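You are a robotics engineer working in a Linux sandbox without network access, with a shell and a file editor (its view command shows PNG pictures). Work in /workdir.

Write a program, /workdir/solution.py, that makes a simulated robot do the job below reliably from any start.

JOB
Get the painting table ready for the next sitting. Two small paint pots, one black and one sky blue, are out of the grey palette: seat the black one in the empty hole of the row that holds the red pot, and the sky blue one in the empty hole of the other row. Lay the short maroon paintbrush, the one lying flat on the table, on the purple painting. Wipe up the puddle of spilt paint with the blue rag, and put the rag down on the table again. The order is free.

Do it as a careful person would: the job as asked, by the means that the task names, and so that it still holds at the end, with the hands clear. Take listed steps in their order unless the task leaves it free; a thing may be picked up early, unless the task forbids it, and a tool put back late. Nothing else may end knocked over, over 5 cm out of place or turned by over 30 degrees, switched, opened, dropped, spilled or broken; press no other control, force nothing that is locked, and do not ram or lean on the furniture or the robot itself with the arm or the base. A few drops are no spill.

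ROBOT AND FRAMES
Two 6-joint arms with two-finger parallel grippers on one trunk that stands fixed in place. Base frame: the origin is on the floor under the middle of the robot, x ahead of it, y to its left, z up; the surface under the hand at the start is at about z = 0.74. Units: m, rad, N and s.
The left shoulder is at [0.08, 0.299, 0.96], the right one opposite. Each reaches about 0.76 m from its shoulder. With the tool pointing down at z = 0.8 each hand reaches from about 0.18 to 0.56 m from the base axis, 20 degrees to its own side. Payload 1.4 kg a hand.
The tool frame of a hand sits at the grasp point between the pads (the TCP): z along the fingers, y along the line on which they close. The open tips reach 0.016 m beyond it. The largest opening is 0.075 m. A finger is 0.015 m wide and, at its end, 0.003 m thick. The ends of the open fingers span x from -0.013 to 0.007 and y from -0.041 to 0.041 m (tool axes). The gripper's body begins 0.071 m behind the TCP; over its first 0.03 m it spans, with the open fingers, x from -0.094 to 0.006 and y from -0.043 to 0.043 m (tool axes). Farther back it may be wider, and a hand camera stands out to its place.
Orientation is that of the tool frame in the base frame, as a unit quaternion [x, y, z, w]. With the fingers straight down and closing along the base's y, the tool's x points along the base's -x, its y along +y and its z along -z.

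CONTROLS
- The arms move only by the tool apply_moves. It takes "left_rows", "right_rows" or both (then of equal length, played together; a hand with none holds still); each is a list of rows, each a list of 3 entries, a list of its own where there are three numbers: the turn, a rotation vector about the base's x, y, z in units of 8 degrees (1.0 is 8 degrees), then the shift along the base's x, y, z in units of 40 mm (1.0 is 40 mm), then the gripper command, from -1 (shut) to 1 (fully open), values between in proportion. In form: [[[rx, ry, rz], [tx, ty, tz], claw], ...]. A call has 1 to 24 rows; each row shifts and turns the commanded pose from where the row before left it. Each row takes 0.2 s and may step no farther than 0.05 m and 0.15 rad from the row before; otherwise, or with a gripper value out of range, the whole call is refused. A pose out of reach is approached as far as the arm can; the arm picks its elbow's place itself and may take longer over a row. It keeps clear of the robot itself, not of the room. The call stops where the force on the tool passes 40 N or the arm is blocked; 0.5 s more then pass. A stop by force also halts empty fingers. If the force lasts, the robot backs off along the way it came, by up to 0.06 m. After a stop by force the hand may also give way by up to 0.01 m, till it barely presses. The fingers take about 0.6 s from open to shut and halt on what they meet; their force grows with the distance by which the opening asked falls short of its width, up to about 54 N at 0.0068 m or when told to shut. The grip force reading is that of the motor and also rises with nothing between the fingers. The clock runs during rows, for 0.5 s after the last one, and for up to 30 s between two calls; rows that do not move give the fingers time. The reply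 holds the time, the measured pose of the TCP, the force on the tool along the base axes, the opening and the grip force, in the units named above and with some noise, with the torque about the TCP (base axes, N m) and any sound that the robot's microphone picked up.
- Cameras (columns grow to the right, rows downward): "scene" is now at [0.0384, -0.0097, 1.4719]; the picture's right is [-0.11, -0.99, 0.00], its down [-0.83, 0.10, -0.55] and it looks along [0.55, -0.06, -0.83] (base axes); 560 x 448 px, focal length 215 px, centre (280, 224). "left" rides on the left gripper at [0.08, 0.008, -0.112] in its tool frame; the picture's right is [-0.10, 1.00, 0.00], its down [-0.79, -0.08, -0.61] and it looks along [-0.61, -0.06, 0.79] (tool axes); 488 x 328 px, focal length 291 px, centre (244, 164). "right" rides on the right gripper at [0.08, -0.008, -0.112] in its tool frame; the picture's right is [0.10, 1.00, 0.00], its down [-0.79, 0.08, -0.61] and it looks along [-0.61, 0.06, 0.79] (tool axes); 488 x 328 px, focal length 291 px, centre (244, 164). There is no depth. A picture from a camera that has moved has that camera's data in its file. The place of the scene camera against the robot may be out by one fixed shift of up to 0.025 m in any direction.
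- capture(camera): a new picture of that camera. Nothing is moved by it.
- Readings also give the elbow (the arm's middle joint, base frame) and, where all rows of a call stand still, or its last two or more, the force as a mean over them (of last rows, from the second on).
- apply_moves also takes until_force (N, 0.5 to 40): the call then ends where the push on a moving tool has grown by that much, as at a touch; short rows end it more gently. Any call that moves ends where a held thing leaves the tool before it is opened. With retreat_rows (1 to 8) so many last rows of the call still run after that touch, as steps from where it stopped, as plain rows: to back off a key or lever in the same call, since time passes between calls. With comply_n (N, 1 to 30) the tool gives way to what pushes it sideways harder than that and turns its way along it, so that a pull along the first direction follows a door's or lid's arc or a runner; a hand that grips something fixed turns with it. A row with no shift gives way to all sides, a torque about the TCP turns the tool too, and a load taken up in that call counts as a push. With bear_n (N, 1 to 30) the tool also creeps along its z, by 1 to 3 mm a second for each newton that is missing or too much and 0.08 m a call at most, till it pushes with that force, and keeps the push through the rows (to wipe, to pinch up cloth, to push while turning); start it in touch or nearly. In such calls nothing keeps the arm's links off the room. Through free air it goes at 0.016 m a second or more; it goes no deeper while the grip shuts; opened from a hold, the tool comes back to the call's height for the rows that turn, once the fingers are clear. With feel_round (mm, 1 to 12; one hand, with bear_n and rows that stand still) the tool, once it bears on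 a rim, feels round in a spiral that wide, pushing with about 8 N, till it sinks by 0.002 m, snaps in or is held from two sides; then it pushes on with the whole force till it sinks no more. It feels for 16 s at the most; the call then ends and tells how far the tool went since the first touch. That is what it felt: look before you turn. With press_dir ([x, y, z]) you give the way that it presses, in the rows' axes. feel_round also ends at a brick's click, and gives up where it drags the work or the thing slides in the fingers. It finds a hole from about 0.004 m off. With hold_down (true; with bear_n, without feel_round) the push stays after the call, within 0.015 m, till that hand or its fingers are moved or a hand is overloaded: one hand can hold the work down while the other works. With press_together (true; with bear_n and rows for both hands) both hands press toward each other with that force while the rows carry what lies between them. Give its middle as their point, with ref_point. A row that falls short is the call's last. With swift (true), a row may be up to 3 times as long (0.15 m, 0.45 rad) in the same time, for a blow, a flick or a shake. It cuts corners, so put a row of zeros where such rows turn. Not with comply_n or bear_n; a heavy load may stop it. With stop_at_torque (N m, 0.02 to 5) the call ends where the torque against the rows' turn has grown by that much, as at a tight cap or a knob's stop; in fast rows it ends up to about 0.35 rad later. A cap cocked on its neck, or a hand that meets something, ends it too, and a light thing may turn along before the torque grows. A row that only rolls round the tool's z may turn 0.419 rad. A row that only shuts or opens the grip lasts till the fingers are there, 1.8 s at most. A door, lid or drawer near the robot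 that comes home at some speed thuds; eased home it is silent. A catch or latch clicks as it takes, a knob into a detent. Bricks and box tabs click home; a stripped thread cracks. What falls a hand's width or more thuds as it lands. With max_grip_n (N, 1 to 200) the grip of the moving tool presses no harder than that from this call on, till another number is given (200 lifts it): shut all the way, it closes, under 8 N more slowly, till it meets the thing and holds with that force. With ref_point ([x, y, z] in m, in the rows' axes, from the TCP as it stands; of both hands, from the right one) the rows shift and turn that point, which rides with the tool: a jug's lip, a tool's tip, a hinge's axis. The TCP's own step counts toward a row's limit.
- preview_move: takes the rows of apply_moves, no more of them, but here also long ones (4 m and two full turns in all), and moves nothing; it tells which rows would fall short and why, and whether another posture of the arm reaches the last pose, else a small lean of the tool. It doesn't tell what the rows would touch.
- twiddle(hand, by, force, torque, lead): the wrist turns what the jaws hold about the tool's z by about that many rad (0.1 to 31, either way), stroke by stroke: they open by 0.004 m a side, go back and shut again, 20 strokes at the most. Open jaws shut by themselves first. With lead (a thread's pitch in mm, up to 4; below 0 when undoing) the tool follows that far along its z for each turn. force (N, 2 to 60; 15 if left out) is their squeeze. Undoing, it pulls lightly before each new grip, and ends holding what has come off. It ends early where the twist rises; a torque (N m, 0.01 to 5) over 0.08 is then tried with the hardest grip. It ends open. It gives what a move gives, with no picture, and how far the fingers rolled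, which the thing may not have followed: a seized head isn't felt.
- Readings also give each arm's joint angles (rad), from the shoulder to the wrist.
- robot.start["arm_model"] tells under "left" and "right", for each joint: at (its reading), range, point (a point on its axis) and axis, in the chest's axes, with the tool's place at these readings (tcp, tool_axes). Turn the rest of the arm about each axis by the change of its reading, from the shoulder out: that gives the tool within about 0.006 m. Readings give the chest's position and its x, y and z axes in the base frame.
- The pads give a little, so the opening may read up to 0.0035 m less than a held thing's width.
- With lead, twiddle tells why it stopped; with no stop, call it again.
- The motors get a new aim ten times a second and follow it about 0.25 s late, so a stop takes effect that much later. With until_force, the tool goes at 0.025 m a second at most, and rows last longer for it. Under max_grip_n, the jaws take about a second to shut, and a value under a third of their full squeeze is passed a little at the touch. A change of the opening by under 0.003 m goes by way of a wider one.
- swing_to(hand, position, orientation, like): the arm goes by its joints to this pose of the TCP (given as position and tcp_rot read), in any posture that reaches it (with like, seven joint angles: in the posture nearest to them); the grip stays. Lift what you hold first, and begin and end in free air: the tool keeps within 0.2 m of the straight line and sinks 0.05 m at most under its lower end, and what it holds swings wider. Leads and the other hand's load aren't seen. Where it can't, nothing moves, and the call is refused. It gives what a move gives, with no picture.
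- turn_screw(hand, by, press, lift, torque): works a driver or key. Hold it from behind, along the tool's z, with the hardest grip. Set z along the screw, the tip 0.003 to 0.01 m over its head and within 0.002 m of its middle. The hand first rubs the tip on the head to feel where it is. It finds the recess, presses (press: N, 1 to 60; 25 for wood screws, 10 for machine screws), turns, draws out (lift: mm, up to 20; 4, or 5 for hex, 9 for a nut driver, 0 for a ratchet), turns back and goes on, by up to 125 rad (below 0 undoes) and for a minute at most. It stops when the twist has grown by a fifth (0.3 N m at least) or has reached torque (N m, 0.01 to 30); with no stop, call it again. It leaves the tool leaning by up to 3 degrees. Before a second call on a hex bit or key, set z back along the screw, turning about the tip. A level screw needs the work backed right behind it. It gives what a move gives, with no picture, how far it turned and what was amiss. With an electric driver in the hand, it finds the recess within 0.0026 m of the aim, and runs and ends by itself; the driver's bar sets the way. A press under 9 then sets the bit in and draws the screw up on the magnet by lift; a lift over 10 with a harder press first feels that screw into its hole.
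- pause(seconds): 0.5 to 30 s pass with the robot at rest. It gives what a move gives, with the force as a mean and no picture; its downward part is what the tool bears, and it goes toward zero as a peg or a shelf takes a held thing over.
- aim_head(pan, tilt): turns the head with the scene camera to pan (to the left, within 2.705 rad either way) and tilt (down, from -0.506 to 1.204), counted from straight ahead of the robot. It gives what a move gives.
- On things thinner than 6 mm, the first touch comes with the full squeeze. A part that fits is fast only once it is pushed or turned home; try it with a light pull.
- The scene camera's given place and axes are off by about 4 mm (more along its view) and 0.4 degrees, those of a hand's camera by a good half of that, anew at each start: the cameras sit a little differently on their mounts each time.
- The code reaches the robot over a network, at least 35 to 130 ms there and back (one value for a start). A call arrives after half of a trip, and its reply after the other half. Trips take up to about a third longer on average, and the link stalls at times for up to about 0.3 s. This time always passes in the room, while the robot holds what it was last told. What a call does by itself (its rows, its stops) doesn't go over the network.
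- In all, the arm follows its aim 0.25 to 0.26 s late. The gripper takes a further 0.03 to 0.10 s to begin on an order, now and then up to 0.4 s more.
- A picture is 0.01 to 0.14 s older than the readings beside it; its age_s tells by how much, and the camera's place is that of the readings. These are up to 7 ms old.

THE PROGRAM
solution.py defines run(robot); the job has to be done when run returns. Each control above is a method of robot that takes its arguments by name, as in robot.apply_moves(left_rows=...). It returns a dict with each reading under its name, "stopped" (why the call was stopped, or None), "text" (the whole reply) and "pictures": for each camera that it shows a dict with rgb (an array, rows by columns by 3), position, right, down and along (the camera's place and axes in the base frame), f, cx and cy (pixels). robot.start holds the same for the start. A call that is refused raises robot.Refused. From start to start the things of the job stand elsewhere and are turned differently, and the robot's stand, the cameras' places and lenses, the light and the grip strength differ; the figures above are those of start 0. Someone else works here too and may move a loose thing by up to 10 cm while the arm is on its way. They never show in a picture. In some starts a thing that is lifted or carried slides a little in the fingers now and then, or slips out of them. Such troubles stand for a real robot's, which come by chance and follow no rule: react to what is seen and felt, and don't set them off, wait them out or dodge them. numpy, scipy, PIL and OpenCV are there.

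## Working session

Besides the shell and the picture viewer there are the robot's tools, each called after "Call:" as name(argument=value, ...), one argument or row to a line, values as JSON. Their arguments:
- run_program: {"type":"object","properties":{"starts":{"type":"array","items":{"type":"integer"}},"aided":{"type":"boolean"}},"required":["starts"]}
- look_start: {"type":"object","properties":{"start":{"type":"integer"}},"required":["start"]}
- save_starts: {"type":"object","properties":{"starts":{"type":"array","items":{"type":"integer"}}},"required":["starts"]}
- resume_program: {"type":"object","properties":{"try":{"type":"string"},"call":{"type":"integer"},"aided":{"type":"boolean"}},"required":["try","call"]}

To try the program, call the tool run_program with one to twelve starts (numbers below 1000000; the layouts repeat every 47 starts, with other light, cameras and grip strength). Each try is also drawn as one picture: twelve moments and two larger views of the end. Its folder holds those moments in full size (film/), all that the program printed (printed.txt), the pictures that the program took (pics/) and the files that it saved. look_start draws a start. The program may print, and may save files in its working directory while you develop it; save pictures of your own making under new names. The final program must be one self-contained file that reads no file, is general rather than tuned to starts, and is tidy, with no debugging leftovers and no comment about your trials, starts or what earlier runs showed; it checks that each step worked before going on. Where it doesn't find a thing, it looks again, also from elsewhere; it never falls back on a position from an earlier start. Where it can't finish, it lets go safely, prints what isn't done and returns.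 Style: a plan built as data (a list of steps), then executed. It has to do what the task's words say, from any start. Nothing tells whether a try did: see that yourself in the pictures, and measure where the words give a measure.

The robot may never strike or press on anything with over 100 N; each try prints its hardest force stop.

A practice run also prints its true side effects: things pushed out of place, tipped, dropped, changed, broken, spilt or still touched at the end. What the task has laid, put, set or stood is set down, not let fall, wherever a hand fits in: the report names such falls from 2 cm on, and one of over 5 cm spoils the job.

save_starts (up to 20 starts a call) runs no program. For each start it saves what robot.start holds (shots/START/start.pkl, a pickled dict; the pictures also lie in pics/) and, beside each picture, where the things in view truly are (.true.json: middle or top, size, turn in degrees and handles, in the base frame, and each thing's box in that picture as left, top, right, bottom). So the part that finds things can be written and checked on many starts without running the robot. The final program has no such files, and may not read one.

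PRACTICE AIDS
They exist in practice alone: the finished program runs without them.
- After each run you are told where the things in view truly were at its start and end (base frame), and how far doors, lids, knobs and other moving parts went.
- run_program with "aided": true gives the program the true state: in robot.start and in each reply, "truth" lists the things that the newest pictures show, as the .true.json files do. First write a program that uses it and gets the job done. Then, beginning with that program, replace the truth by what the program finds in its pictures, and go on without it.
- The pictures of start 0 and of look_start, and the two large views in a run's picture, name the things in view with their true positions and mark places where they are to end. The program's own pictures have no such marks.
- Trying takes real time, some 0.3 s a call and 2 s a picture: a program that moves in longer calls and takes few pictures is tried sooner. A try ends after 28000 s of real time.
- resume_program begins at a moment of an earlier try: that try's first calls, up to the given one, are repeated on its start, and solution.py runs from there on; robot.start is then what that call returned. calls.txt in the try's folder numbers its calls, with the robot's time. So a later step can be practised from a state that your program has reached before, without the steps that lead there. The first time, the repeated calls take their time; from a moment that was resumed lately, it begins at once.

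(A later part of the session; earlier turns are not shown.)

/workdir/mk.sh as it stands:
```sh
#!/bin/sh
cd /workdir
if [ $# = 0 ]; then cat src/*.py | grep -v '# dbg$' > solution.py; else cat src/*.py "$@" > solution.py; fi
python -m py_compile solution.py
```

View /workdir/a.png

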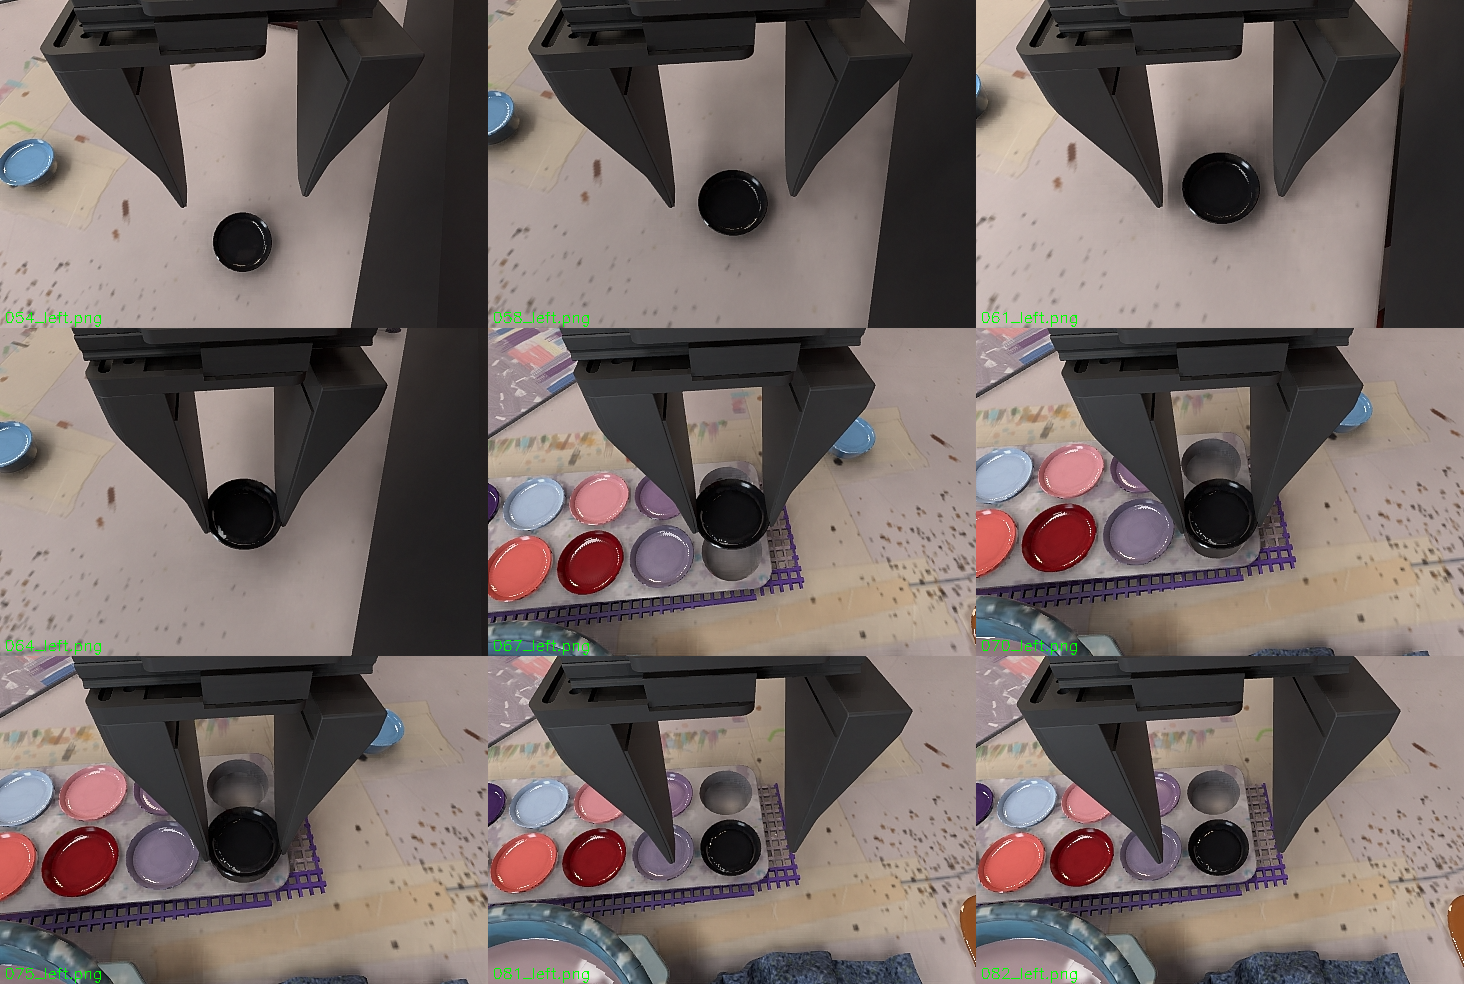

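View /workdir/b.png

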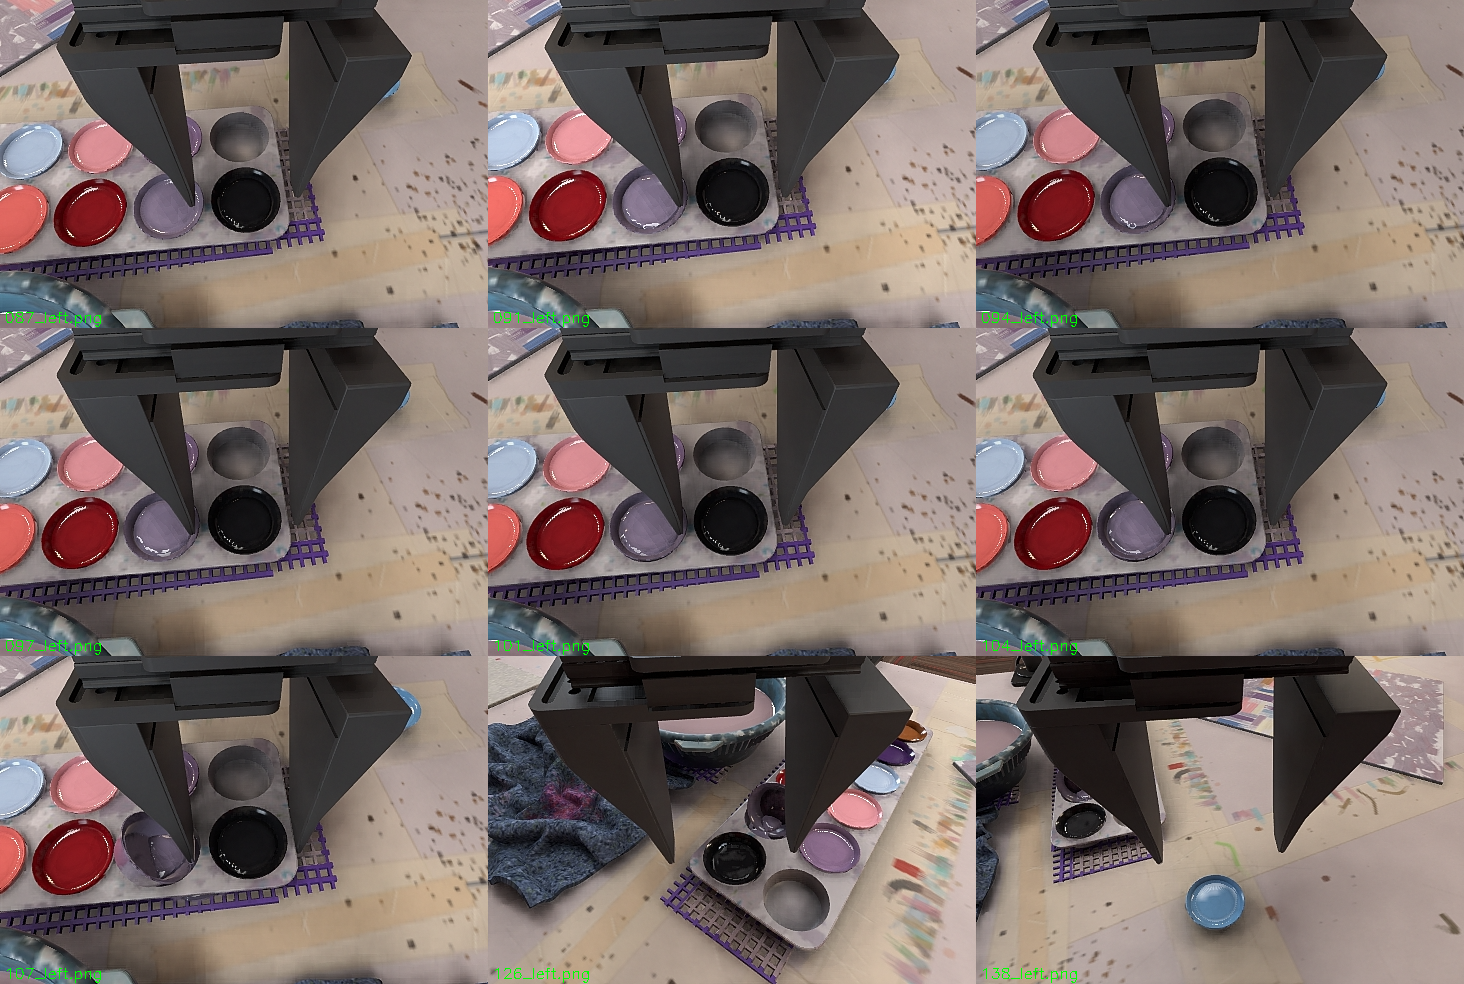

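```bash
cd /workdir; cat src/d_track.py; sed -n 1,70p src/f_plan.py; sed -n 1,60p src/a_geom.py; cat dbg.py
```

```text
def palette_outline(view, palette):
    """The rims of the seated pots and the edges of the empty holes."""
    rings = [ring_outline(view, palette.cell(i), HOLE_RADIUS, 64) if i in palette.empty
             else seated_outline(view, palette.cell(i, SEATED_RIM)) for i in range(len(CELLS))]
    return [np.concatenate(part) for part in zip(*rings)]


def match_palette(view, palette, pivot, start, reach):
    """The correction of the view (turn and shift) with which the palette's known colours match the picture."""
    spots, known = palette.place(SPOTS), np.isfinite(palette.looks[:, 0])
    spots, looks = spots[known], palette.looks[known]
    per_metre = view.f / length(palette.middle - view.origin)
    image = view.seen(blur(opponent(view.tone), max(0.002 * per_metre, 1.0)))

    def score(values, offsets=np.zeros((1, 3))):
        found = sample(image, view.corrected(values, pivot).project(spots - offsets[:, None]))
        seen = np.isfinite(found[..., :1])
        count = seen.sum(axis=1, keepdims=True) + 1e-6
        a, b = (np.where(seen, c - (np.nan_to_num(c) * seen).sum(axis=1, keepdims=True) / count, 0) * [1, 1.5, 1.5]
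                for c in (found, looks[None]))
        match = (a * b).sum(axis=(1, 2)) / np.sqrt((a * a).sum(axis=(1, 2)) * (b * b).sum(axis=(1, 2)) + 1e-9)
        return match * np.minimum(count[:, 0, 0] / (0.3 * len(spots)), 1) ** 0.5

    steps = np.arange(-reach, reach + 0.001, 0.008)
    offsets = np.array([(x, y, 0) for x in steps for y in steps])
    guesses = []
    for spin in (0,) if reach < 0.03 else (0, -0.1, 0.1):
        values = start + [0, 0, spin, 0, 0, 0]
        scores = score(values, offsets).reshape(len(steps), -1)
        tops = np.flatnonzero(scores == ndimage.maximum_filter(scores, 3))
        guesses += [(scores.flat[i], values + np.r_[0, 0, 0, offsets[i]]) for i in tops]
    scale = np.array([0.03, 0.03, 0.03, 0.004, 0.004, 0.006])
    fits = [minimize(lambda v: 0.004 * ((v - start / scale)[[0, 1, 5]] ** 2).sum() - score(v * scale)[0], guess / scale,
                     method="Nelder-Mead",
                     options={"initial_simplex": guess / scale + np.r_[np.eye(6), np.zeros((1, 6))],
                              "xatol": 0.1, "fatol": 0.002})
            for _, guess in sorted(guesses, key=lambda guess: -guess[0])[:4]]
    best = min(fits, key=lambda fit: fit.fun)
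    return best.x * scale


def locate_palette(view, palette, pivot, start, reach):
    """The correction of the view that puts most of the palette's rings on edges in the picture, or None."""
    image, spread = edge_image(view), np.array([0.025, 0.025, 0.025, 0.005, 0.005, 0.005])
    for height in (0, -0.008, 0.008) if reach > 0.01 else (0,):
        first = start + np.r_[0, 0, 0, height * UP]
        guesses = [match_palette(view, palette, pivot, first, reach), first]
        guesses += [guess + np.r_[0, 0, 0, 0.005 * sign * view.axes[:, 2]] for guess in guesses for sign in (-1, 1)]
        values, in_sight, on_edge = best_fit(
            fit_edges(image, lambda v: palette_outline(view.corrected(v, pivot), palette), guess, spread,
                      (10, 7, 5, 3, 2, 2)) for guess in guesses)
        view.info = (in_sight.sum(), on_edge.sum())  # dbg
        if on_edge.sum() > max(50 if reach > 0.01 else 15, 0.63 * in_sight.sum()):
            return values
    return None


def pot_fits(view, paint, guesses, spread, floor):
    """The results of fit_edges for a pot's outline, one from each guess of its rim's middle and its lean."""
    image, radius = edge_image(view) @ paint.contrast, view.f * POT_RIM / length(guesses[0][:3] - view.origin)
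    return [fit_edges(image, lambda v: pot_outline(view, *pot_pose(v), floor), guess, np.repeat(spread, (3, 2)),
                      np.geomspace(max(0.3 * radius, 4), 2, 7)) for guess in guesses]


def pot_pose(values):
    return values[:3], turn([*values[3:], 0])


def fit_pot(view, paint, guesses, spread, floor):
    """The middle of the rim and the axes of the pot that fits best, or None."""
    values, in_sight, on_edge = best_fit(pot_fits(view, paint, guesses, spread, floor))
    view.info = (in_sight.sum(), on_edge.sum())  # dbg
    return pot_pose(values) if on_edge.sum() > max(25, 0.45 * in_sight.sum()) else None


def locate_pot(view, paint, near, reach, floor=-math.inf):
    """The middle of the rim and the axes of a pot that stands within reach of a place, or None."""
    top = TopView(view, near, reach + 0.035, 0.0015, near[2] - TABLE_Z)
    _, rim = find_pot(top, paint, top.near(near, reach))
    rims = [near] + [rim + step * unit(flat(rim - view.origin)) for step in (-0.01, 0, 0.01, 0.02)]
    return fit_pot(view, paint, [np.r_[rim, 0, 0] for rim in rims], (0.01, 0.05), floor)


def locate_pot_at_hole(view, paint, seat):
    """The same for a pot that has been let go at a hole: tipped in it, seated, leaning in or standing on its edge.

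    It is taken for tipped where a seated rim shows only in part, and a tipped one shows about as well.
    """
    def rim_shown(fit):
        return fit[2][:RIM_POINTS].mean()

    floor, upright = TABLE_Z + PALETTE_TOP, [np.r_[seat, 0, 0]]
    tips = [np.r_[seat + 0.003 * UP, 0.65 * side[:2]] for side in circle(8)]
    seated, tipped = (max(pot_fits(view, paint, guesses, (0.002, 0.1), floor), key=rim_shown)
                      for guesses in (upright, tips))
    if rim_shown(seated) < 0.85 and rim_shown(tipped) > max(0.7 * rim_shown(seated), 0.52):
        return pot_pose(tipped[0])
    askew = [np.r_[seat + 0.0055 * side + 0.007 * UP, lean * np.cross(side, UP)[:2]]
             for side in circle(6) for lean in (0, 0.25)]
    return (fit_pot(view, paint, upright + askew, (0.002, 0.08), floor)
            or locate_pot(view, paint, seat + 0.01 * UP, 0.04, floor))


def locate_brush(view, brush, grip):
    """The brush moved sideways and turned onto the line that the view shows at the grip's place, or None."""
    top = TopView(view, grip, 0.13, 0.0015, brush.middle[2] - TABLE_Z)
    line = find_brush(top, top.seen, 0.15, brush.heading + np.arange(-0.24, 0.25, 0.03))
    view.info = (top.score, line)  # dbg
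    if (line is None or line.margin(grip) < -0.03
            or abs((grip - line.middle) @ towards(line.heading)) > line.size[0] / 2):
        return None
    along = towards(line.heading)
    return Bar(line.middle + along * ((brush.middle - line.middle) @ along), line.heading, brush.size)


# ---------------------------------------------------------------- choosing grasps

RIM_IN_HAND = np.array([0.001, 0.0, 0.008])
BRUSH_IN_HAND = np.array([0.001, 0.0, 0.011])
POT_OPENING, BRUSH_OPENING, RAG_OPENING = 0.058, 0.032, 0.052
PINCH_HEIGHT = 0.017
AWKWARD = 2.4


def finger_room(position, axes, opening, obstacles):
    """The least level distance between the ends of the fingers and the obstacle points."""
    ends = np.array([(x, side * (opening / 2 + 0.002), z)
                     for side in (-1, 1) for x, z in ((0.006, 0.016), (-0.004, 0.007))])
    gaps = flat(position + ends @ axes.T)[:, None] - flat(obstacles)
    return np.linalg.norm(gaps, axis=-1).min(initial=1.0)


def cheapest(options):
    return min(options, key=lambda option: option[0], default=None)


def cheapest_confirmed(options, confirmed):
    """The cheapest option that passes a test, of which only so many are made; failing that, the cheapest of all."""
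    ranked = sorted(options, key=lambda option: option[0])
    return next((option for option in ranked[:80] if confirmed(*option[1:])), cheapest(ranked))


def tightness(chain, position, axes):
    """A cost for working near the limits of the arm; infinite beyond them."""
    if not chain.can_work_at(position, axes, 0.08):
        return math.inf
    return 0.5 * (not chain.can_work_at(position, axes, 0.17)) + 0.15 * (not chain.can_work_at(position, axes, 0.28))


def pot_grasps(chain, rim, tilt, opening, obstacles):
    """The costs and the axes of the hand for the ways to hold a pot's rim at that place."""
    for skew in np.arange(-1.6, 1.61, 0.1):
        axes = tool_axes(heading_of(rim - chain.base) + skew, tilt)
        position = rim - axes @ RIM_IN_HAND
        cost = tightness(chain, position, axes) + 0.3 * abs(skew) + 0.8 * abs(tilt)
        if cost < math.inf:
            yield cost + 80 * max(0.012 - finger_room(position, axes, opening, obstacles), 0), axes


def plan_pot_move(arms, rim, obstacles, goal, goal_obstacles):
    """The cost, the arm, and its axes for picking a pot up and for setting it down at the goal; or None."""
    plans = []
    for arm, tilt in itertools.product(arms, np.arange(-9, 13) * 0.07):
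        place = cheapest(pot_grasps(arm.chain, goal, tilt, 2 * POT_RIM, goal_obstacles))
        if place:
            plans += [(cost + place[0], arm, axes, place[1])
                      for cost, axes in pot_grasps(arm.chain, rim, tilt, POT_OPENING, obstacles)]

    def confirmed(arm, axes, goal_axes):
        start, end = ((point - hand @ RIM_IN_HAND + LIFT * UP, hand)
                      for point, hand in ((rim, axes), (goal, goal_axes)))
        return arm.chain.open_path(start, end) and arm.gets_to(rim - axes @ RIM_IN_HAND, axes)

    return cheapest_confirmed(plans, confirmed)


@dataclass
class BrushGrasp:
    """How the hand holds the brush: its heading along it, its tilt and lean, and how far ahead the middle is."""
    arm: Arm
    heading: float
    tilt: float
    lean: float
"""Gets the painting table ready: seats two pots, lays the brush on the painting, wipes up the spill."""
import copy
import itertools
import math
import re
from dataclasses import dataclass, replace
from functools import cached_property

import cv2
import numpy as np
from scipy import ndimage
from scipy.optimize import minimize
from scipy.spatial import KDTree
from scipy.spatial.transform import Rotation

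# Sizes of the things (m); heights are above the table.
TABLE_Z = 0.74
POT_RIM, POT_WALL, POT_FOOT, POT_HEIGHT = 0.019, 0.0182, 0.0144, 0.0135
CELL_PITCH, HOLE_RADIUS = 0.042, 0.0185
PALETTE_SIZE, PALETTE_TOP, SEATED_RIM = (0.256, 0.089), 0.015, 0.0185
BRUSH_LENGTH, BRUSH_THICKNESS = 0.2, 0.009
PAINTING_SIZE, PAINTING_TOP = (0.349, 0.283), 0.004

# The robot: places in the tool frame, and the plate that carries both arms in the base frame.
MAX_OPENING = 0.075
FINGER_END = np.array([(-16.0, 0, 1.7), (-4.4, 0, 14.5), (5.8, 0, 14.5), (6.5, 2.4, 14.8), (6.3, 5.6, -2.0)]) / 1000
FINGER_ROOT = np.array([(9, 22, -45), (9, 25, -65), (-45, 0, -35), (9, 0, -70)]) / 1000
HAND_CAMERA = np.array([0.08, 0.0, -0.112])
HAND_BODY = np.array([(0.094, y, -0.12) for y in (-0.02, 0.02)] + [(0.075, 0, -0.095), (0.04, 0, -0.15)]
                     + [(x, y, -0.075) for x in (0.006, -0.094) for y in (-0.05, 0.05)]
                     + [(-0.044 + x, y, -0.17) for x in (-0.035, 0.035) for y in (-0.035, 0.035)])
PLATE_LOW, PLATE_HIGH = np.array([-0.08, -0.42, 0.87]), np.array([0.15, 0.42, 0.9])

UP = np.array([0.0, 0.0, 1.0])


class Trouble(Exception):
    """A step did not come out as planned."""


# ---------------------------------------------------------------- geometry

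def turn(vector):
    return Rotation.from_rotvec(vector).as_matrix()


def turn_between(start, end):
    return Rotation.from_matrix(end @ start.T).as_rotvec()


def about(axis, angle):
    c, s = math.cos(angle), math.sin(angle)
    return np.array({"x": [[1, 0, 0], [0, c, -s], [0, s, c]],
                     "y": [[c, 0, s], [0, 1, 0], [-s, 0, c]],
                     "z": [[c, -s, 0], [s, c, 0], [0, 0, 1]]}[axis])


def heading_of(vector):
    return math.atan2(vector[1], vector[0])


# ---- debugging wrapper
import pickle, os, time, traceback
np.set_printoptions(suppress=True,linewidth=200)
LOG=[]; TR=open('trace.txt','w'); CLOCK=[0]; NP=[0]; NC=[0]
def note(*a): print('%5.1f c%d'%(CLOCK[0],NC[0]),*a,file=TR,flush=True)
def mm(v): return '['+' '.join('%.1f'%x for x in np.asarray(v)*1e3)+']'
def dg(v): return '['+' '.join('%.1f'%x for x in np.degrees(v))+']'
class Spy:
    def __init__(s,robot): s.robot=robot; s.start=robot.start; s.Refused=robot.Refused
    def __getattr__(s,name):
        f=getattr(s.robot,name)
        def call(**kw):
            r=f(**kw); d=dict(r); NC[0]+=1; CLOCK[0]=d.get('clock',CLOCK[0])
            if name=='capture': NP[0]+=1
            if d.get('stopped'): note('STOPPED',d['stopped'])
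            if 'sound' in d or 'thud' in d['text']: note('SOUND',d.get('sound') or d['text'][-150:])
            if name!='preview_move': LOG.append(('shot' if name=='capture' else 'move',d))
            return r
        return call
def dump(): pickle.dump(LOG,open('log.pkl','wb'))
def thing(r,name):
    for t in r['truth']:
        if t['name']==name: return t
def overlay(view,pixels,tag,col=(0,255,0)):
    if not hasattr(view,'im'): view.im=[cv2.resize(view.rgb.astype(np.uint8),None,fx=2,fy=2,interpolation=cv2.INTER_CUBIC),NP[0]-1]
    for x in np.clip(pixels,-999,9999): cv2.circle(view.im[0],tuple((x*2-.5).round().astype(int).tolist()),1,col,-1)
    cv2.imwrite('ov_%03d.jpg'%view.im[1],view.im[0][::-1,::-1,::-1] if view.rgb.shape[0]<400 else view.im[0][...,::-1])
def wrap_fn(name,after,owner=None):
    f=getattr(owner,name) if owner else globals()[name]
    def g(*a,**k):
        r=f(*a,**k); after(r,*a,**k); return r
    if owner: setattr(owner,name,g)
    else: globals()[name]=g
def _pal(r,view,palette,pivot,start,reach):
    note(' p%d palette'%(NP[0]-1),None if r is None else dg(r[:3])+mm(r[3:]),'%d %d'%view.info)
    overlay(view,np.zeros((0,2)) if r is None else palette_outline(view.corrected(r,pivot),palette)[0],'')
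def _pot(r,view,paint,guesses,spread,floor,*a):
    note(' p%d pot'%(NP[0]-1),None if r is None else mm(r[0])+dg(r[1][:2,2]),'%d %d'%view.info,'guess',mm(guesses[0][:3]))
    overlay(view,pot_outline(view,*(r or (guesses[0][:3],np.eye(3))),floor)[0][::2],'',(255,0,0) if r is None else (255,255,0))
def _held(r,h,v):
    note('   held',mm(h.rim),dg(h.axes[:,2]),'%d %d'%v.info,'tcp',mm(h.arm.position)); p,R=h.arm.pose
    overlay(v,pot_outline(v,p+R@h.rim,R@h.axes)[0][::2],'',(255,255,0))
def _bar(b): return None if b is None else '%s h%.2f L%.0f'%(mm(b.middle),b.heading,b.size[0]*1e3)
def _brush(r,v,b,grip):
    note(' p%d brush'%(NP[0]-1),_bar(r),'%.2f'%v.info[0],_bar(v.info[1]))
    overlay(v,v.project(np.linspace(*(r or b).ends(),20)),'',(255,255,0) if r else (255,0,0))
def _top(top,masks,name):
    im=np.ascontiguousarray((np.nan_to_num(top.tone)*200).clip(0,255).astype(np.uint8)); k=max(1,480//len(im)); im=cv2.resize(im,None,fx=k,fy=k,interpolation=cv2.INTER_CUBIC)
    for m,c in zip(masks,((0,255,0),(255,255,0))): cv2.drawContours(im,cv2.findContours(cv2.resize(m.astype(np.uint8),None,fx=k,fy=k,interpolation=0),cv2.RETR_LIST,1)[0],-1,c,1)
    cv2.imwrite('%s_%03d.png'%(name,NP[0]-1),im.transpose(1,0,2)[::-1,::-1,::-1])
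def _left(r,job,arm): note(' p%d paint left'%(NP[0]-1),len(r)); _top(arm.info[0],arm.info[1:],'left')
wrap_fn('locate_palette',_pal); wrap_fn('fit_pot',_pot); wrap_fn('locate_brush',_brush); wrap_fn('paint_left',_left)

wrap_fn('settle',lambda r,a,p,*x:note('settle',mm(p),'err',mm(a.position-p),'lag',mm(a.position-a.aim[0])),Arm)
wrap_fn('touch_down',lambda r,a,p,**k:note('touch',mm(p),'err',mm(a.position-p),'lag',mm(a.position-a.aim[0]),'f',a.support),Arm)
wrap_fn('stroke',lambda r,a,c:note('stroke',len(c),mm(c[-1]),'err',mm(a.position-c[-1]),'w',a.opening,'f',a.support),Arm)
wrap_fn('grip',lambda r,a,o,*x:note('grip',a.side,'%.3f'%o,'->',a.opening,a.readings[a.side+'_finger_force'],mm(a.position)),Arm)
wrap_fn('see',_held,HeldPot)
wrap_fn('match_cameras',lambda r,j:note('shift',mm(j.camera_shift)))
def _eul(R): h,l,t=Rotation.from_matrix(R@about('y',-math.pi)).as_euler('ZXY'); return 'h%.2f t%.2f l%.2f'%(h,-t,l)
wrap_fn('plan_pot_move',lambda r,arms,rim,o,goal,*a:note('PLAN pot',mm(rim),mm(goal),*(('%.2f'%r[0],r[1].side,_eul(r[2]),_eul(r[3])) if r else [None])))
wrap_fn('plan_brush_move',lambda g,arms,b,o,pa:note('PLAN brush',_bar(b),'on',_bar(pa),g and (g.arm.side,round(g.heading,2),g.tilt,g.lean,g.ahead)))
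wrap_fn('plan_pinch',lambda r,arm,*a:r[0]<9 and note('PLAN pinch',arm.side,'%.2f'%r[0],mm(r[1]),_eul(r[2])))
wrap_fn('plan_wiping',lambda r,c,sp:r[0]<9 and note('PLAN wipe %.2f'%r[0],_eul(r[1]),len(sp),mm(sp[0])))
def _laid(r,j): s=j.survey; note('laid?',r,_bar(s.brush),'%.2f'%s.top.score,s.brush and s.painting and mm(s.painting.margin(s.brush.ends())))
wrap_fn('brush_is_laid',_laid)
for _s in PLAN:
    _s.do=globals()[_s.do.__name__]; _s.is_done=globals().get(_s.is_done.__name__,_s.is_done)
_print=print
def print(*a,**k):
    if 'file' not in k: _print('%5.1f c%d'%(CLOCK[0],NC[0]),'PRINT',*a,file=TR,flush=True)
    _print(*a,**k)
_run=run
def run(robot):
    try: _run(Spy(robot))
    finally: dump()
wrap_fn('camera_offset',lambda r,*a:note('   camoff',None if r is None else mm(r)) if NP[0]<3 else 0)
wrap_fn('locate_pot_at_hole',lambda r,v,p,s:note('   at hole',r and mm(r[0]-s)+dg(r[1][:2,2])))
```

```bash
cd /workdir; cat src/e_move.py; cat src/d_hide.py; grep -n "def find_palette" -A42 src/c_find.py
```

```text
# ---------------------------------------------------------------- moving

FAST, CARRY, GENTLE = 0.048, 0.022, 0.008
LIFT = 0.033
PARKED = np.array([0.6, -0.8, 1.6, 0.77, 0.0, 0.0])


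class Arm:
    """One arm: keeps track of its commanded pose (the aim) and turns paths into rows."""

    def __init__(self, robot, side, readings):
        self.robot, self.side, self.readings = robot, side, readings
        self.chain = Chain(robot.start["arm_model"][side], np.array(robot.start["chest position"]))
        self.aim = self.pose
        self.claw = 1.0
        self.parked = False
        self.taken_from = None
        self.camera_axes, self.camera_places = None, []
        self.misread = np.zeros(3)

    @property
    def pose(self):
        return tool_pose(self.readings, self.side)

    @property
    def position(self):
        return self.pose[0]

    @property
    def opening(self):
        return self.readings[f"{self.side}_gripper_width"]

    @property
    def support(self):
        """The upward force on the tool."""
        return self.readings[f"{self.side}_ft_force"][2]

    @property
    def slack(self):
        """How far friction can leave the tool from its aim; beyond that the arm presses on something."""
        return 0.004 + 0.028 * length(flat(self.position - self.chain.base))

    def look(self):
        """A view from the hand's camera, placed by how it sees the fingers, with what the gripper covers hidden."""
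        view, (position, axes) = View(self.robot.capture(camera=self.side)["pictures"][self.side]), self.pose
        if self.camera_axes is None:
            self.camera_axes = axes.T @ view.axes
        view.axes = axes @ self.camera_axes
        offset = camera_offset(view, position, axes, self.opening) if self.opening > 0.05 else None
        if offset is not None:
            self.camera_places.append((view.origin - position) @ axes + offset)
        if self.camera_places:
            view.origin = position + axes @ np.median(self.camera_places, axis=0)
        hide_gripper(view, position, axes, self.opening)
        view.balance()
        return view

    def rows(self, poses):
        return {f"{self.side}_rows": [
            [(turn_between(a[1], b[1]) / math.radians(8)).tolist(), ((b[0] - a[0]) / 0.04).tolist(), self.claw]
            for a, b in zip([self.aim] + poses, poses)]}

    def gets_to(self, position, axes):
        """Whether the robot itself finds the pose in reach, also a little nearer to its own body."""
        over = self.chain.joints(self.chain.above(position), axes)
        turned = np.r_[over[0], PARKED[1:]]
        way = [self.chain.pose(joints) for joints in np.r_[np.linspace(self.chain.joints(*self.aim), turned, 3)[1:],
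                                                           np.linspace(turned, over, 6)[1:]]]
        descent = [(position + [-0.008, 0, height], axes) for height in (0.06, 0.03, -0.004)]
        short = re.search(r"fall short: row ([\d, ]+)", self.robot.preview_move(**self.rows(way + descent))["text"])
        return short is None or int(short[1].split(",")[-1]) <= len(way)

    def play(self, poses, **options):
        """Moves through the poses, one row each."""
        self.parked = False
        for first in range(0, len(poses), 24):
            chunk = poses[first:first + 24]
            self.readings.update(self.robot.apply_moves(**self.rows(chunk), **options))
            self.aim = chunk[-1]
            if not self.readings["stopped"] and length(self.aim[0] - self.position) > 0.06:
                self.readings.update(self.robot.pause(seconds=2))
            if self.readings["stopped"] or length(self.aim[0] - self.position) > 0.06:
                self.aim = self.pose
                if "left the tool" in (self.readings["stopped"] or ""):
                    self.taken_from = None
                raise Trouble(f"the {self.side} arm was stopped: {self.readings['stopped'] or 'it fell short'}")

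    def follow(self, pose_at, speed):
        """Moves along a path, starting and ending gently, at most so many metres a row."""
        for count in itertools.count(1):
            shares = np.linspace(0, 1, count + 1)
            poses = [pose_at(share) for share in 0.5 * shares + 0.25 * (1 - np.cos(math.pi * shares))]
            if all(length(b[0] - a[0]) < speed and length(turn_between(a[1], b[1])) < min(0.145, 6 * speed)
                   for a, b in zip(poses, poses[1:])):
                return self.play(poses[1:])

    def swing(self, joints):
        start = self.chain.joints(*self.aim)
        self.follow(lambda share: self.chain.pose(start + share * (joints - start)), FAST)

    def glide(self, position, speed=CARRY):
        start, axes = self.aim
        self.follow(lambda share: (start + share * (position - start), axes), speed)

    def carry(self, position, axes, speed=CARRY):
        ends = self.aim, (position, axes)
        self.follow(self.chain.open_path(*ends) or self.chain.level_path(*ends), speed)

    def stroke(self, corners, speed=0.018):
        """Moves at an even speed from corner to corner."""
        start, axes = self.aim
        legs = [np.linspace(a, b, math.ceil(length(b - a) / speed) + 1)[1:] for a, b in zip([start, *corners], corners)]
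        self.play([(position, axes) for position in np.concatenate(legs)])

    def settle(self, position, tolerance=0.0012, rounds=4):
        """Corrects the aim till the readings are at the position; friction leaves the least error from above."""
        for gain in (1.0, 0.8, 0.8, 0.8)[:rounds]:
            error = position - self.position
            if length(flat(error)) < tolerance and abs(error[2]) < 1.5 * tolerance:
                break
            lead = self.aim[0] - self.position - (1 - gain) * error
            self.glide(position + lead.clip(-self.slack, self.slack), 2 * GENTLE)

    def touch_down(self, position, past=0.015):
        """Comes down in small steps toward and at most so far past a position, till the hand stops following."""
        heights, free = [self.position[2]], np.clip(self.support, 0, 6)
        while self.position[2] > position[2] - past:
            self.glide(self.aim[0] + 0.5 * flat(position - self.position).clip(-0.002, 0.002) - 0.003 * UP, GENTLE)
            heights.append(self.position[2])
            stalled = len(heights) > 2 and heights[-3] - heights[-1] < 0.0018
            lead = min(heights[-1], position[2] + 0.005) - self.aim[0][2]
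            if lead > (0.65 * self.slack if stalled else self.slack + 0.004) or self.support > free + 10:
                break

    def ease(self):
        """Takes most of the pressure off what the hand has come down on."""
        self.glide(flat(self.aim[0]) + max(self.position[2] - 0.3 * self.slack, self.aim[0][2]) * UP, 2 * GENTLE)

    def rise(self, distance):
        """Lifts the hand from where it has got to."""
        height = self.position[2] + distance
        self.glide(flat(self.aim[0]) + height * UP)
        if self.position[2] < height - 0.005:
            self.glide(self.aim[0] + (height - self.position[2]) * UP)

    def set_fingers(self, opening):
        self.claw = float(np.clip(2 * opening / MAX_OPENING - 1, -1, 1))

    def grip(self, opening, force=200):
        self.set_fingers(opening)
        self.play([self.aim] * 3, max_grip_n=force)

    def close_on(self, name, least, most, force):
        """Shuts the fingers, and checks that what they hold is between so many metres wide."""
        self.taken_from = self.chain.drawn_in(self.position, self.aim[1]), self.aim[1]
        self.grip(0, force)
        if not least < self.opening < most:
            self.taken_from = None
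            raise Trouble(f"the fingers missed {name}")

    def release(self, opening):
        """Opens the fingers and lifts them clear."""
        self.taken_from = None
        self.grip(opening)
        self.rise(0.03)

    def set_down(self, position, axes):
        """Carries what the hand holds to a place, low over the table, and lowers it till it bears."""
        self.rise(max(position[2] + LIFT - self.position[2], 0))
        self.carry(position + (LIFT + 0.3 * self.slack) * UP, axes)
        self.settle(position + 0.008 * UP, 0.003, 1)
        self.touch_down(position)
        self.ease()

    def let_go(self):
        """Puts back whatever is still in the hand, and backs away."""
        place, self.taken_from = self.taken_from, None
        if place is not None and self.opening > 0.0015:
            self.set_down(*place)
        if not self.parked:
            self.release(max(self.opening + 0.012, 0.025))

    def leave_park(self, position, axes):
        """Turns toward a place while folded up, then comes down over it."""
        over = self.chain.joints(self.chain.above(position), axes)
        self.swing(np.r_[over[0], PARKED[1:]])
        self.swing(over)
        self.glide(position, FAST * 0.7)

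    def park(self):
        """Folds the arm up and turns it aside, out of the scene camera's sight."""
        if not self.parked:
            if self.position[2] < TABLE_Z + 0.13:
                self.glide(self.chain.above(self.aim[0]), FAST * 0.7)
            self.swing(np.r_[self.chain.joints(*self.aim)[0], PARKED[1:]])
            self.swing(PARKED * [1 if self.side == "left" else -1, 1, 1, 1, 1, 1])
            self.parked = True


def scene_view(picture, shift, arms):
    """The scene camera's picture, from its place so shifted, with what the robot itself covers hidden."""
    view = View(picture)
    view.origin += shift
    view.hide_hull(list(itertools.product(*zip(PLATE_LOW, PLATE_HIGH))), 1)
    ball = unit(np.array(list(itertools.product((-1, 0, 1), repeat=3))))
    for arm in arms:
        position, axes = arm.pose
        (shoulder, elbow, wrist, centre, _), _ = arm.chain.links(arm.chain.joints(position, axes))
        palm = position + axes @ [-0.044, 0, -0.09]
        for a, b, radius in ((shoulder, elbow, 0.05), (elbow, wrist, 0.055), (wrist, centre, 0.06),
                             (centre, palm, 0.06), (palm, position, 0.055),
                             (palm, position + axes @ HAND_CAMERA, 0.025)):
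            view.hide_hull(np.r_[a + radius * ball, b + radius * ball], 2)
    view.balance()
    return view


def tool_pose(reply, side):
    return np.array(reply[f"{side}_position"], float), Rotation.from_quat(reply[f"{side}_tcp_rot"]).as_matrix()


def on_finger(points, opening, sign):
    """Points of one finger in the tool frame; they are given from its inner face outward."""
    return (points + [0, opening / 2, 0]) * [1, sign, 1]


def camera_offset(view, position, axes, opening):
    """How far, in the tool frame, a hand's camera sits from its given place, by the outline of the fingers; or None."""
    def outline(offset):
        pixels, normals = [], []
        for sign in (-1, 1):
            corners = view.project(position + (on_finger(FINGER_END, opening, sign) - offset) @ axes.T)
            for a, b, count in zip(corners, corners[1:], (10, 6, 3, 12)):
                pixels.append(np.linspace(a, b, 2 * count + 1)[1::2])
                normals.append(np.tile(unit(b - a)[::-1] * [sign, -sign], (count, 1)))
        return np.concatenate(pixels), np.concatenate(normals)

    darkness = blur(view.rgb.mean(axis=-1), 0.6) / -170
    offset, _, on_edge = fit_edges(darkness, outline, np.zeros(3), np.full(3, 0.004), (14, 10, 6, 4, 2, 2))
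    return offset if on_edge.mean() > 0.8 else None


def hide_gripper(view, position, axes, opening):
    for sign in (-1, 1):
        view.hide_hull(position + on_finger(np.r_[FINGER_END, FINGER_ROOT], opening, sign) @ axes.T, 4)
    body = np.array(list(itertools.product((0.009, -0.1), (-0.08, 0.08), (-0.06, -0.075))))
    view.hide_hull(position + body @ axes.T, 4)
89:def find_palette(view):
90-    """Two rows of six round cells that stand out from an even grey land between them."""
91-    top = work_area(view, 0.002, SEATED_RIM)
92-    colours = opponent(top.tone)
93-    cells = blur(colours, 0.005 / top.step)
94-    vivid = np.nan_to_num(np.hypot(cells[..., 1], cells[..., 2])) * top.table
95-    rows, columns = np.nonzero((vivid == ndimage.maximum_filter(vivid, 15)) & (vivid > 0.2))
96-    order = np.argsort(-vivid[rows, columns])[:25]
97-    seeds = top.place(np.stack([columns[order], rows[order]], axis=1) + 0.5)
98-
99-    def score(poses):
100-        spin = np.exp(1j * poses[:, 2:])
101-
102-        def look(image, local):
103-            xy = poses[:, :1] + 1j * poses[:, 1:2] + spin * (local[:, 0] + 1j * local[:, 1])
104-            return sample(image, top.pixel(np.stack([xy.real, xy.imag], axis=-1)))
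105-
106-        land = look(colours, LANDS)
107-        grey = np.median(np.nan_to_num(land), axis=1, keepdims=True)
108-        uneven = np.nan_to_num(np.linalg.norm(land - grey, axis=-1), nan=0.3).clip(0, 0.3).mean(axis=1)
109-        round_cells = look(colours, CORNERS).reshape(len(poses), len(CELLS), 4, 3) - look(cells, CELLS)[:, :, None]
110-        contrast = np.nan_to_num(np.sort(np.linalg.norm(round_cells, axis=-1))[..., 1]).clip(0, 0.45)
111-        left_out = np.nan_to_num(np.linalg.norm(look(cells, BEYOND)[..., 1:], axis=-1)).clip(0, 0.3).mean(axis=1)
112-        tint = np.linalg.norm(grey[:, 0, 1:], axis=1)
113-        faintest = contrast.reshape(len(poses), -1, 2).mean(axis=2).min(axis=1).clip(0, 0.2)
114-        return np.sqrt(contrast * 0.45).mean(axis=1) + 0.6 * faintest - 1.5 * uneven - tint - 0.5 * left_out
115-
116-    poses = np.array([[*(seed - about("z", heading) @ cell)[:2], heading] for heading in np.arange(0, 2 * math.pi, 0.05)
117-                      for seed in seeds for cell in CELLS[::2]])
118-    if not len(poses):
119-        return None
120-    scale = np.array([0.003, 0.003, 0.03])
121-    fits = [minimize(lambda v: -score(v[None] * scale)[0], pose / scale, method="Nelder-Mead",
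122-                     options={"initial_simplex": pose / scale + np.r_[np.eye(3), [[0, 0, 0]]], "xatol": 0.05})
123-            for pose in poses[np.argsort(-score(poses))[:8]]]
124-    best = min(fits, key=lambda fit: fit.fun)
125-    x, y, heading = best.x * scale
126-    for half_turn in (0, math.pi):
127-        palette = Palette(at_height((x, y), 0), heading + half_turn)
128-        tones = np.median(sample(top.tone, top.pixel(palette.place(CELLS[:, None] + 0.011 * circle(12)))), axis=1)
129-        if -best.fun > 0.15 and redness(tones).max() > 0.22 and np.argmax(redness(tones)) % 2 == RED_ROW:
130-            palette.tones = tones / np.nanmedian(sample(top.tone, top.pixel(palette.place(LANDS))), axis=0)
131-            palette.looks = sample(colours, top.pixel(palette.place(SPOTS)))
```

```bash
cd /workdir; cp solution.py final_v2.py; ./mk.sh dbg.py; echo built
```

```text
built
```

Call:
run_program(
  starts=[14106],
)

```text
start 14106: the program ran to its end; ended at 336 s after 234 calls; force stops 0; side effects: pot grey tipped; pot grey was pushed out of place; picture: runs/031_start14106/film.png
truly, at the start (base frame, m): black paint pot middle [0.225, 0.228, 0.748], turned -41.0 degrees; near right palette socket top [0.491, 0.311, 0.743], turned 180.0 degrees; sky blue paint pot middle [0.392, 0.23, 0.748], turned 143.0 degrees; far right palette socket top [0.49, 0.269, 0.743], turned 180.0 degrees; short maroon paintbrush middle [0.251, -0.003, 0.744], turned -174.0 degrees; painted canvas panel middle [0.671, -0.007, 0.742], turned -46.0 degrees; paint rag middle [0.467, 0.479, 0.749]; painting table top [0.519, 0.265, 0.74], turned 180.0 degrees; mauve paint pot middle [0.532, 0.268, 0.751], turned 5.0 degrees; grey paint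 pot middle [0.533, 0.31, 0.751], turned -32.0 degrees; pink paint pot middle [0.574, 0.267, 0.751], turned -32.0 degrees; red paint pot middle [0.575, 0.309, 0.751], turned -69.0 degrees; paint palette middle [0.596, 0.288, 0.748], turned 179.0 degrees; rinse bowl middle [0.591, 0.413, 0.766], turned -145.0 degrees; ice blue paint pot middle [0.616, 0.266, 0.751], turned 116.0 degrees; coral paint pot middle [0.617, 0.308, 0.751], turned 5.0 degrees
truly, at the end (base frame, m): black paint pot middle [0.49, 0.31, 0.751], turned -68.0 degrees; near right palette socket top [0.49, 0.31, 0.743], turned -180.0 degrees; sky blue paint pot middle [0.489, 0.268, 0.751], turned 115.0 degrees; far right palette socket top [0.489, 0.268, 0.743], turned -180.0 degrees; short maroon paintbrush middle [0.624, 0.039, 0.748], turned 44.0 degrees; painted canvas panel middle [0.67, -0.006, 0.742], turned -46.0 degrees; paint rag middle [0.471, 0.476, 0.748]; painting table top [0.519, 0.265, 0.74], turned 180.0 degrees
seat the black pot in the red pot's row: the fingers missed the pot
The painting table is ready.
```

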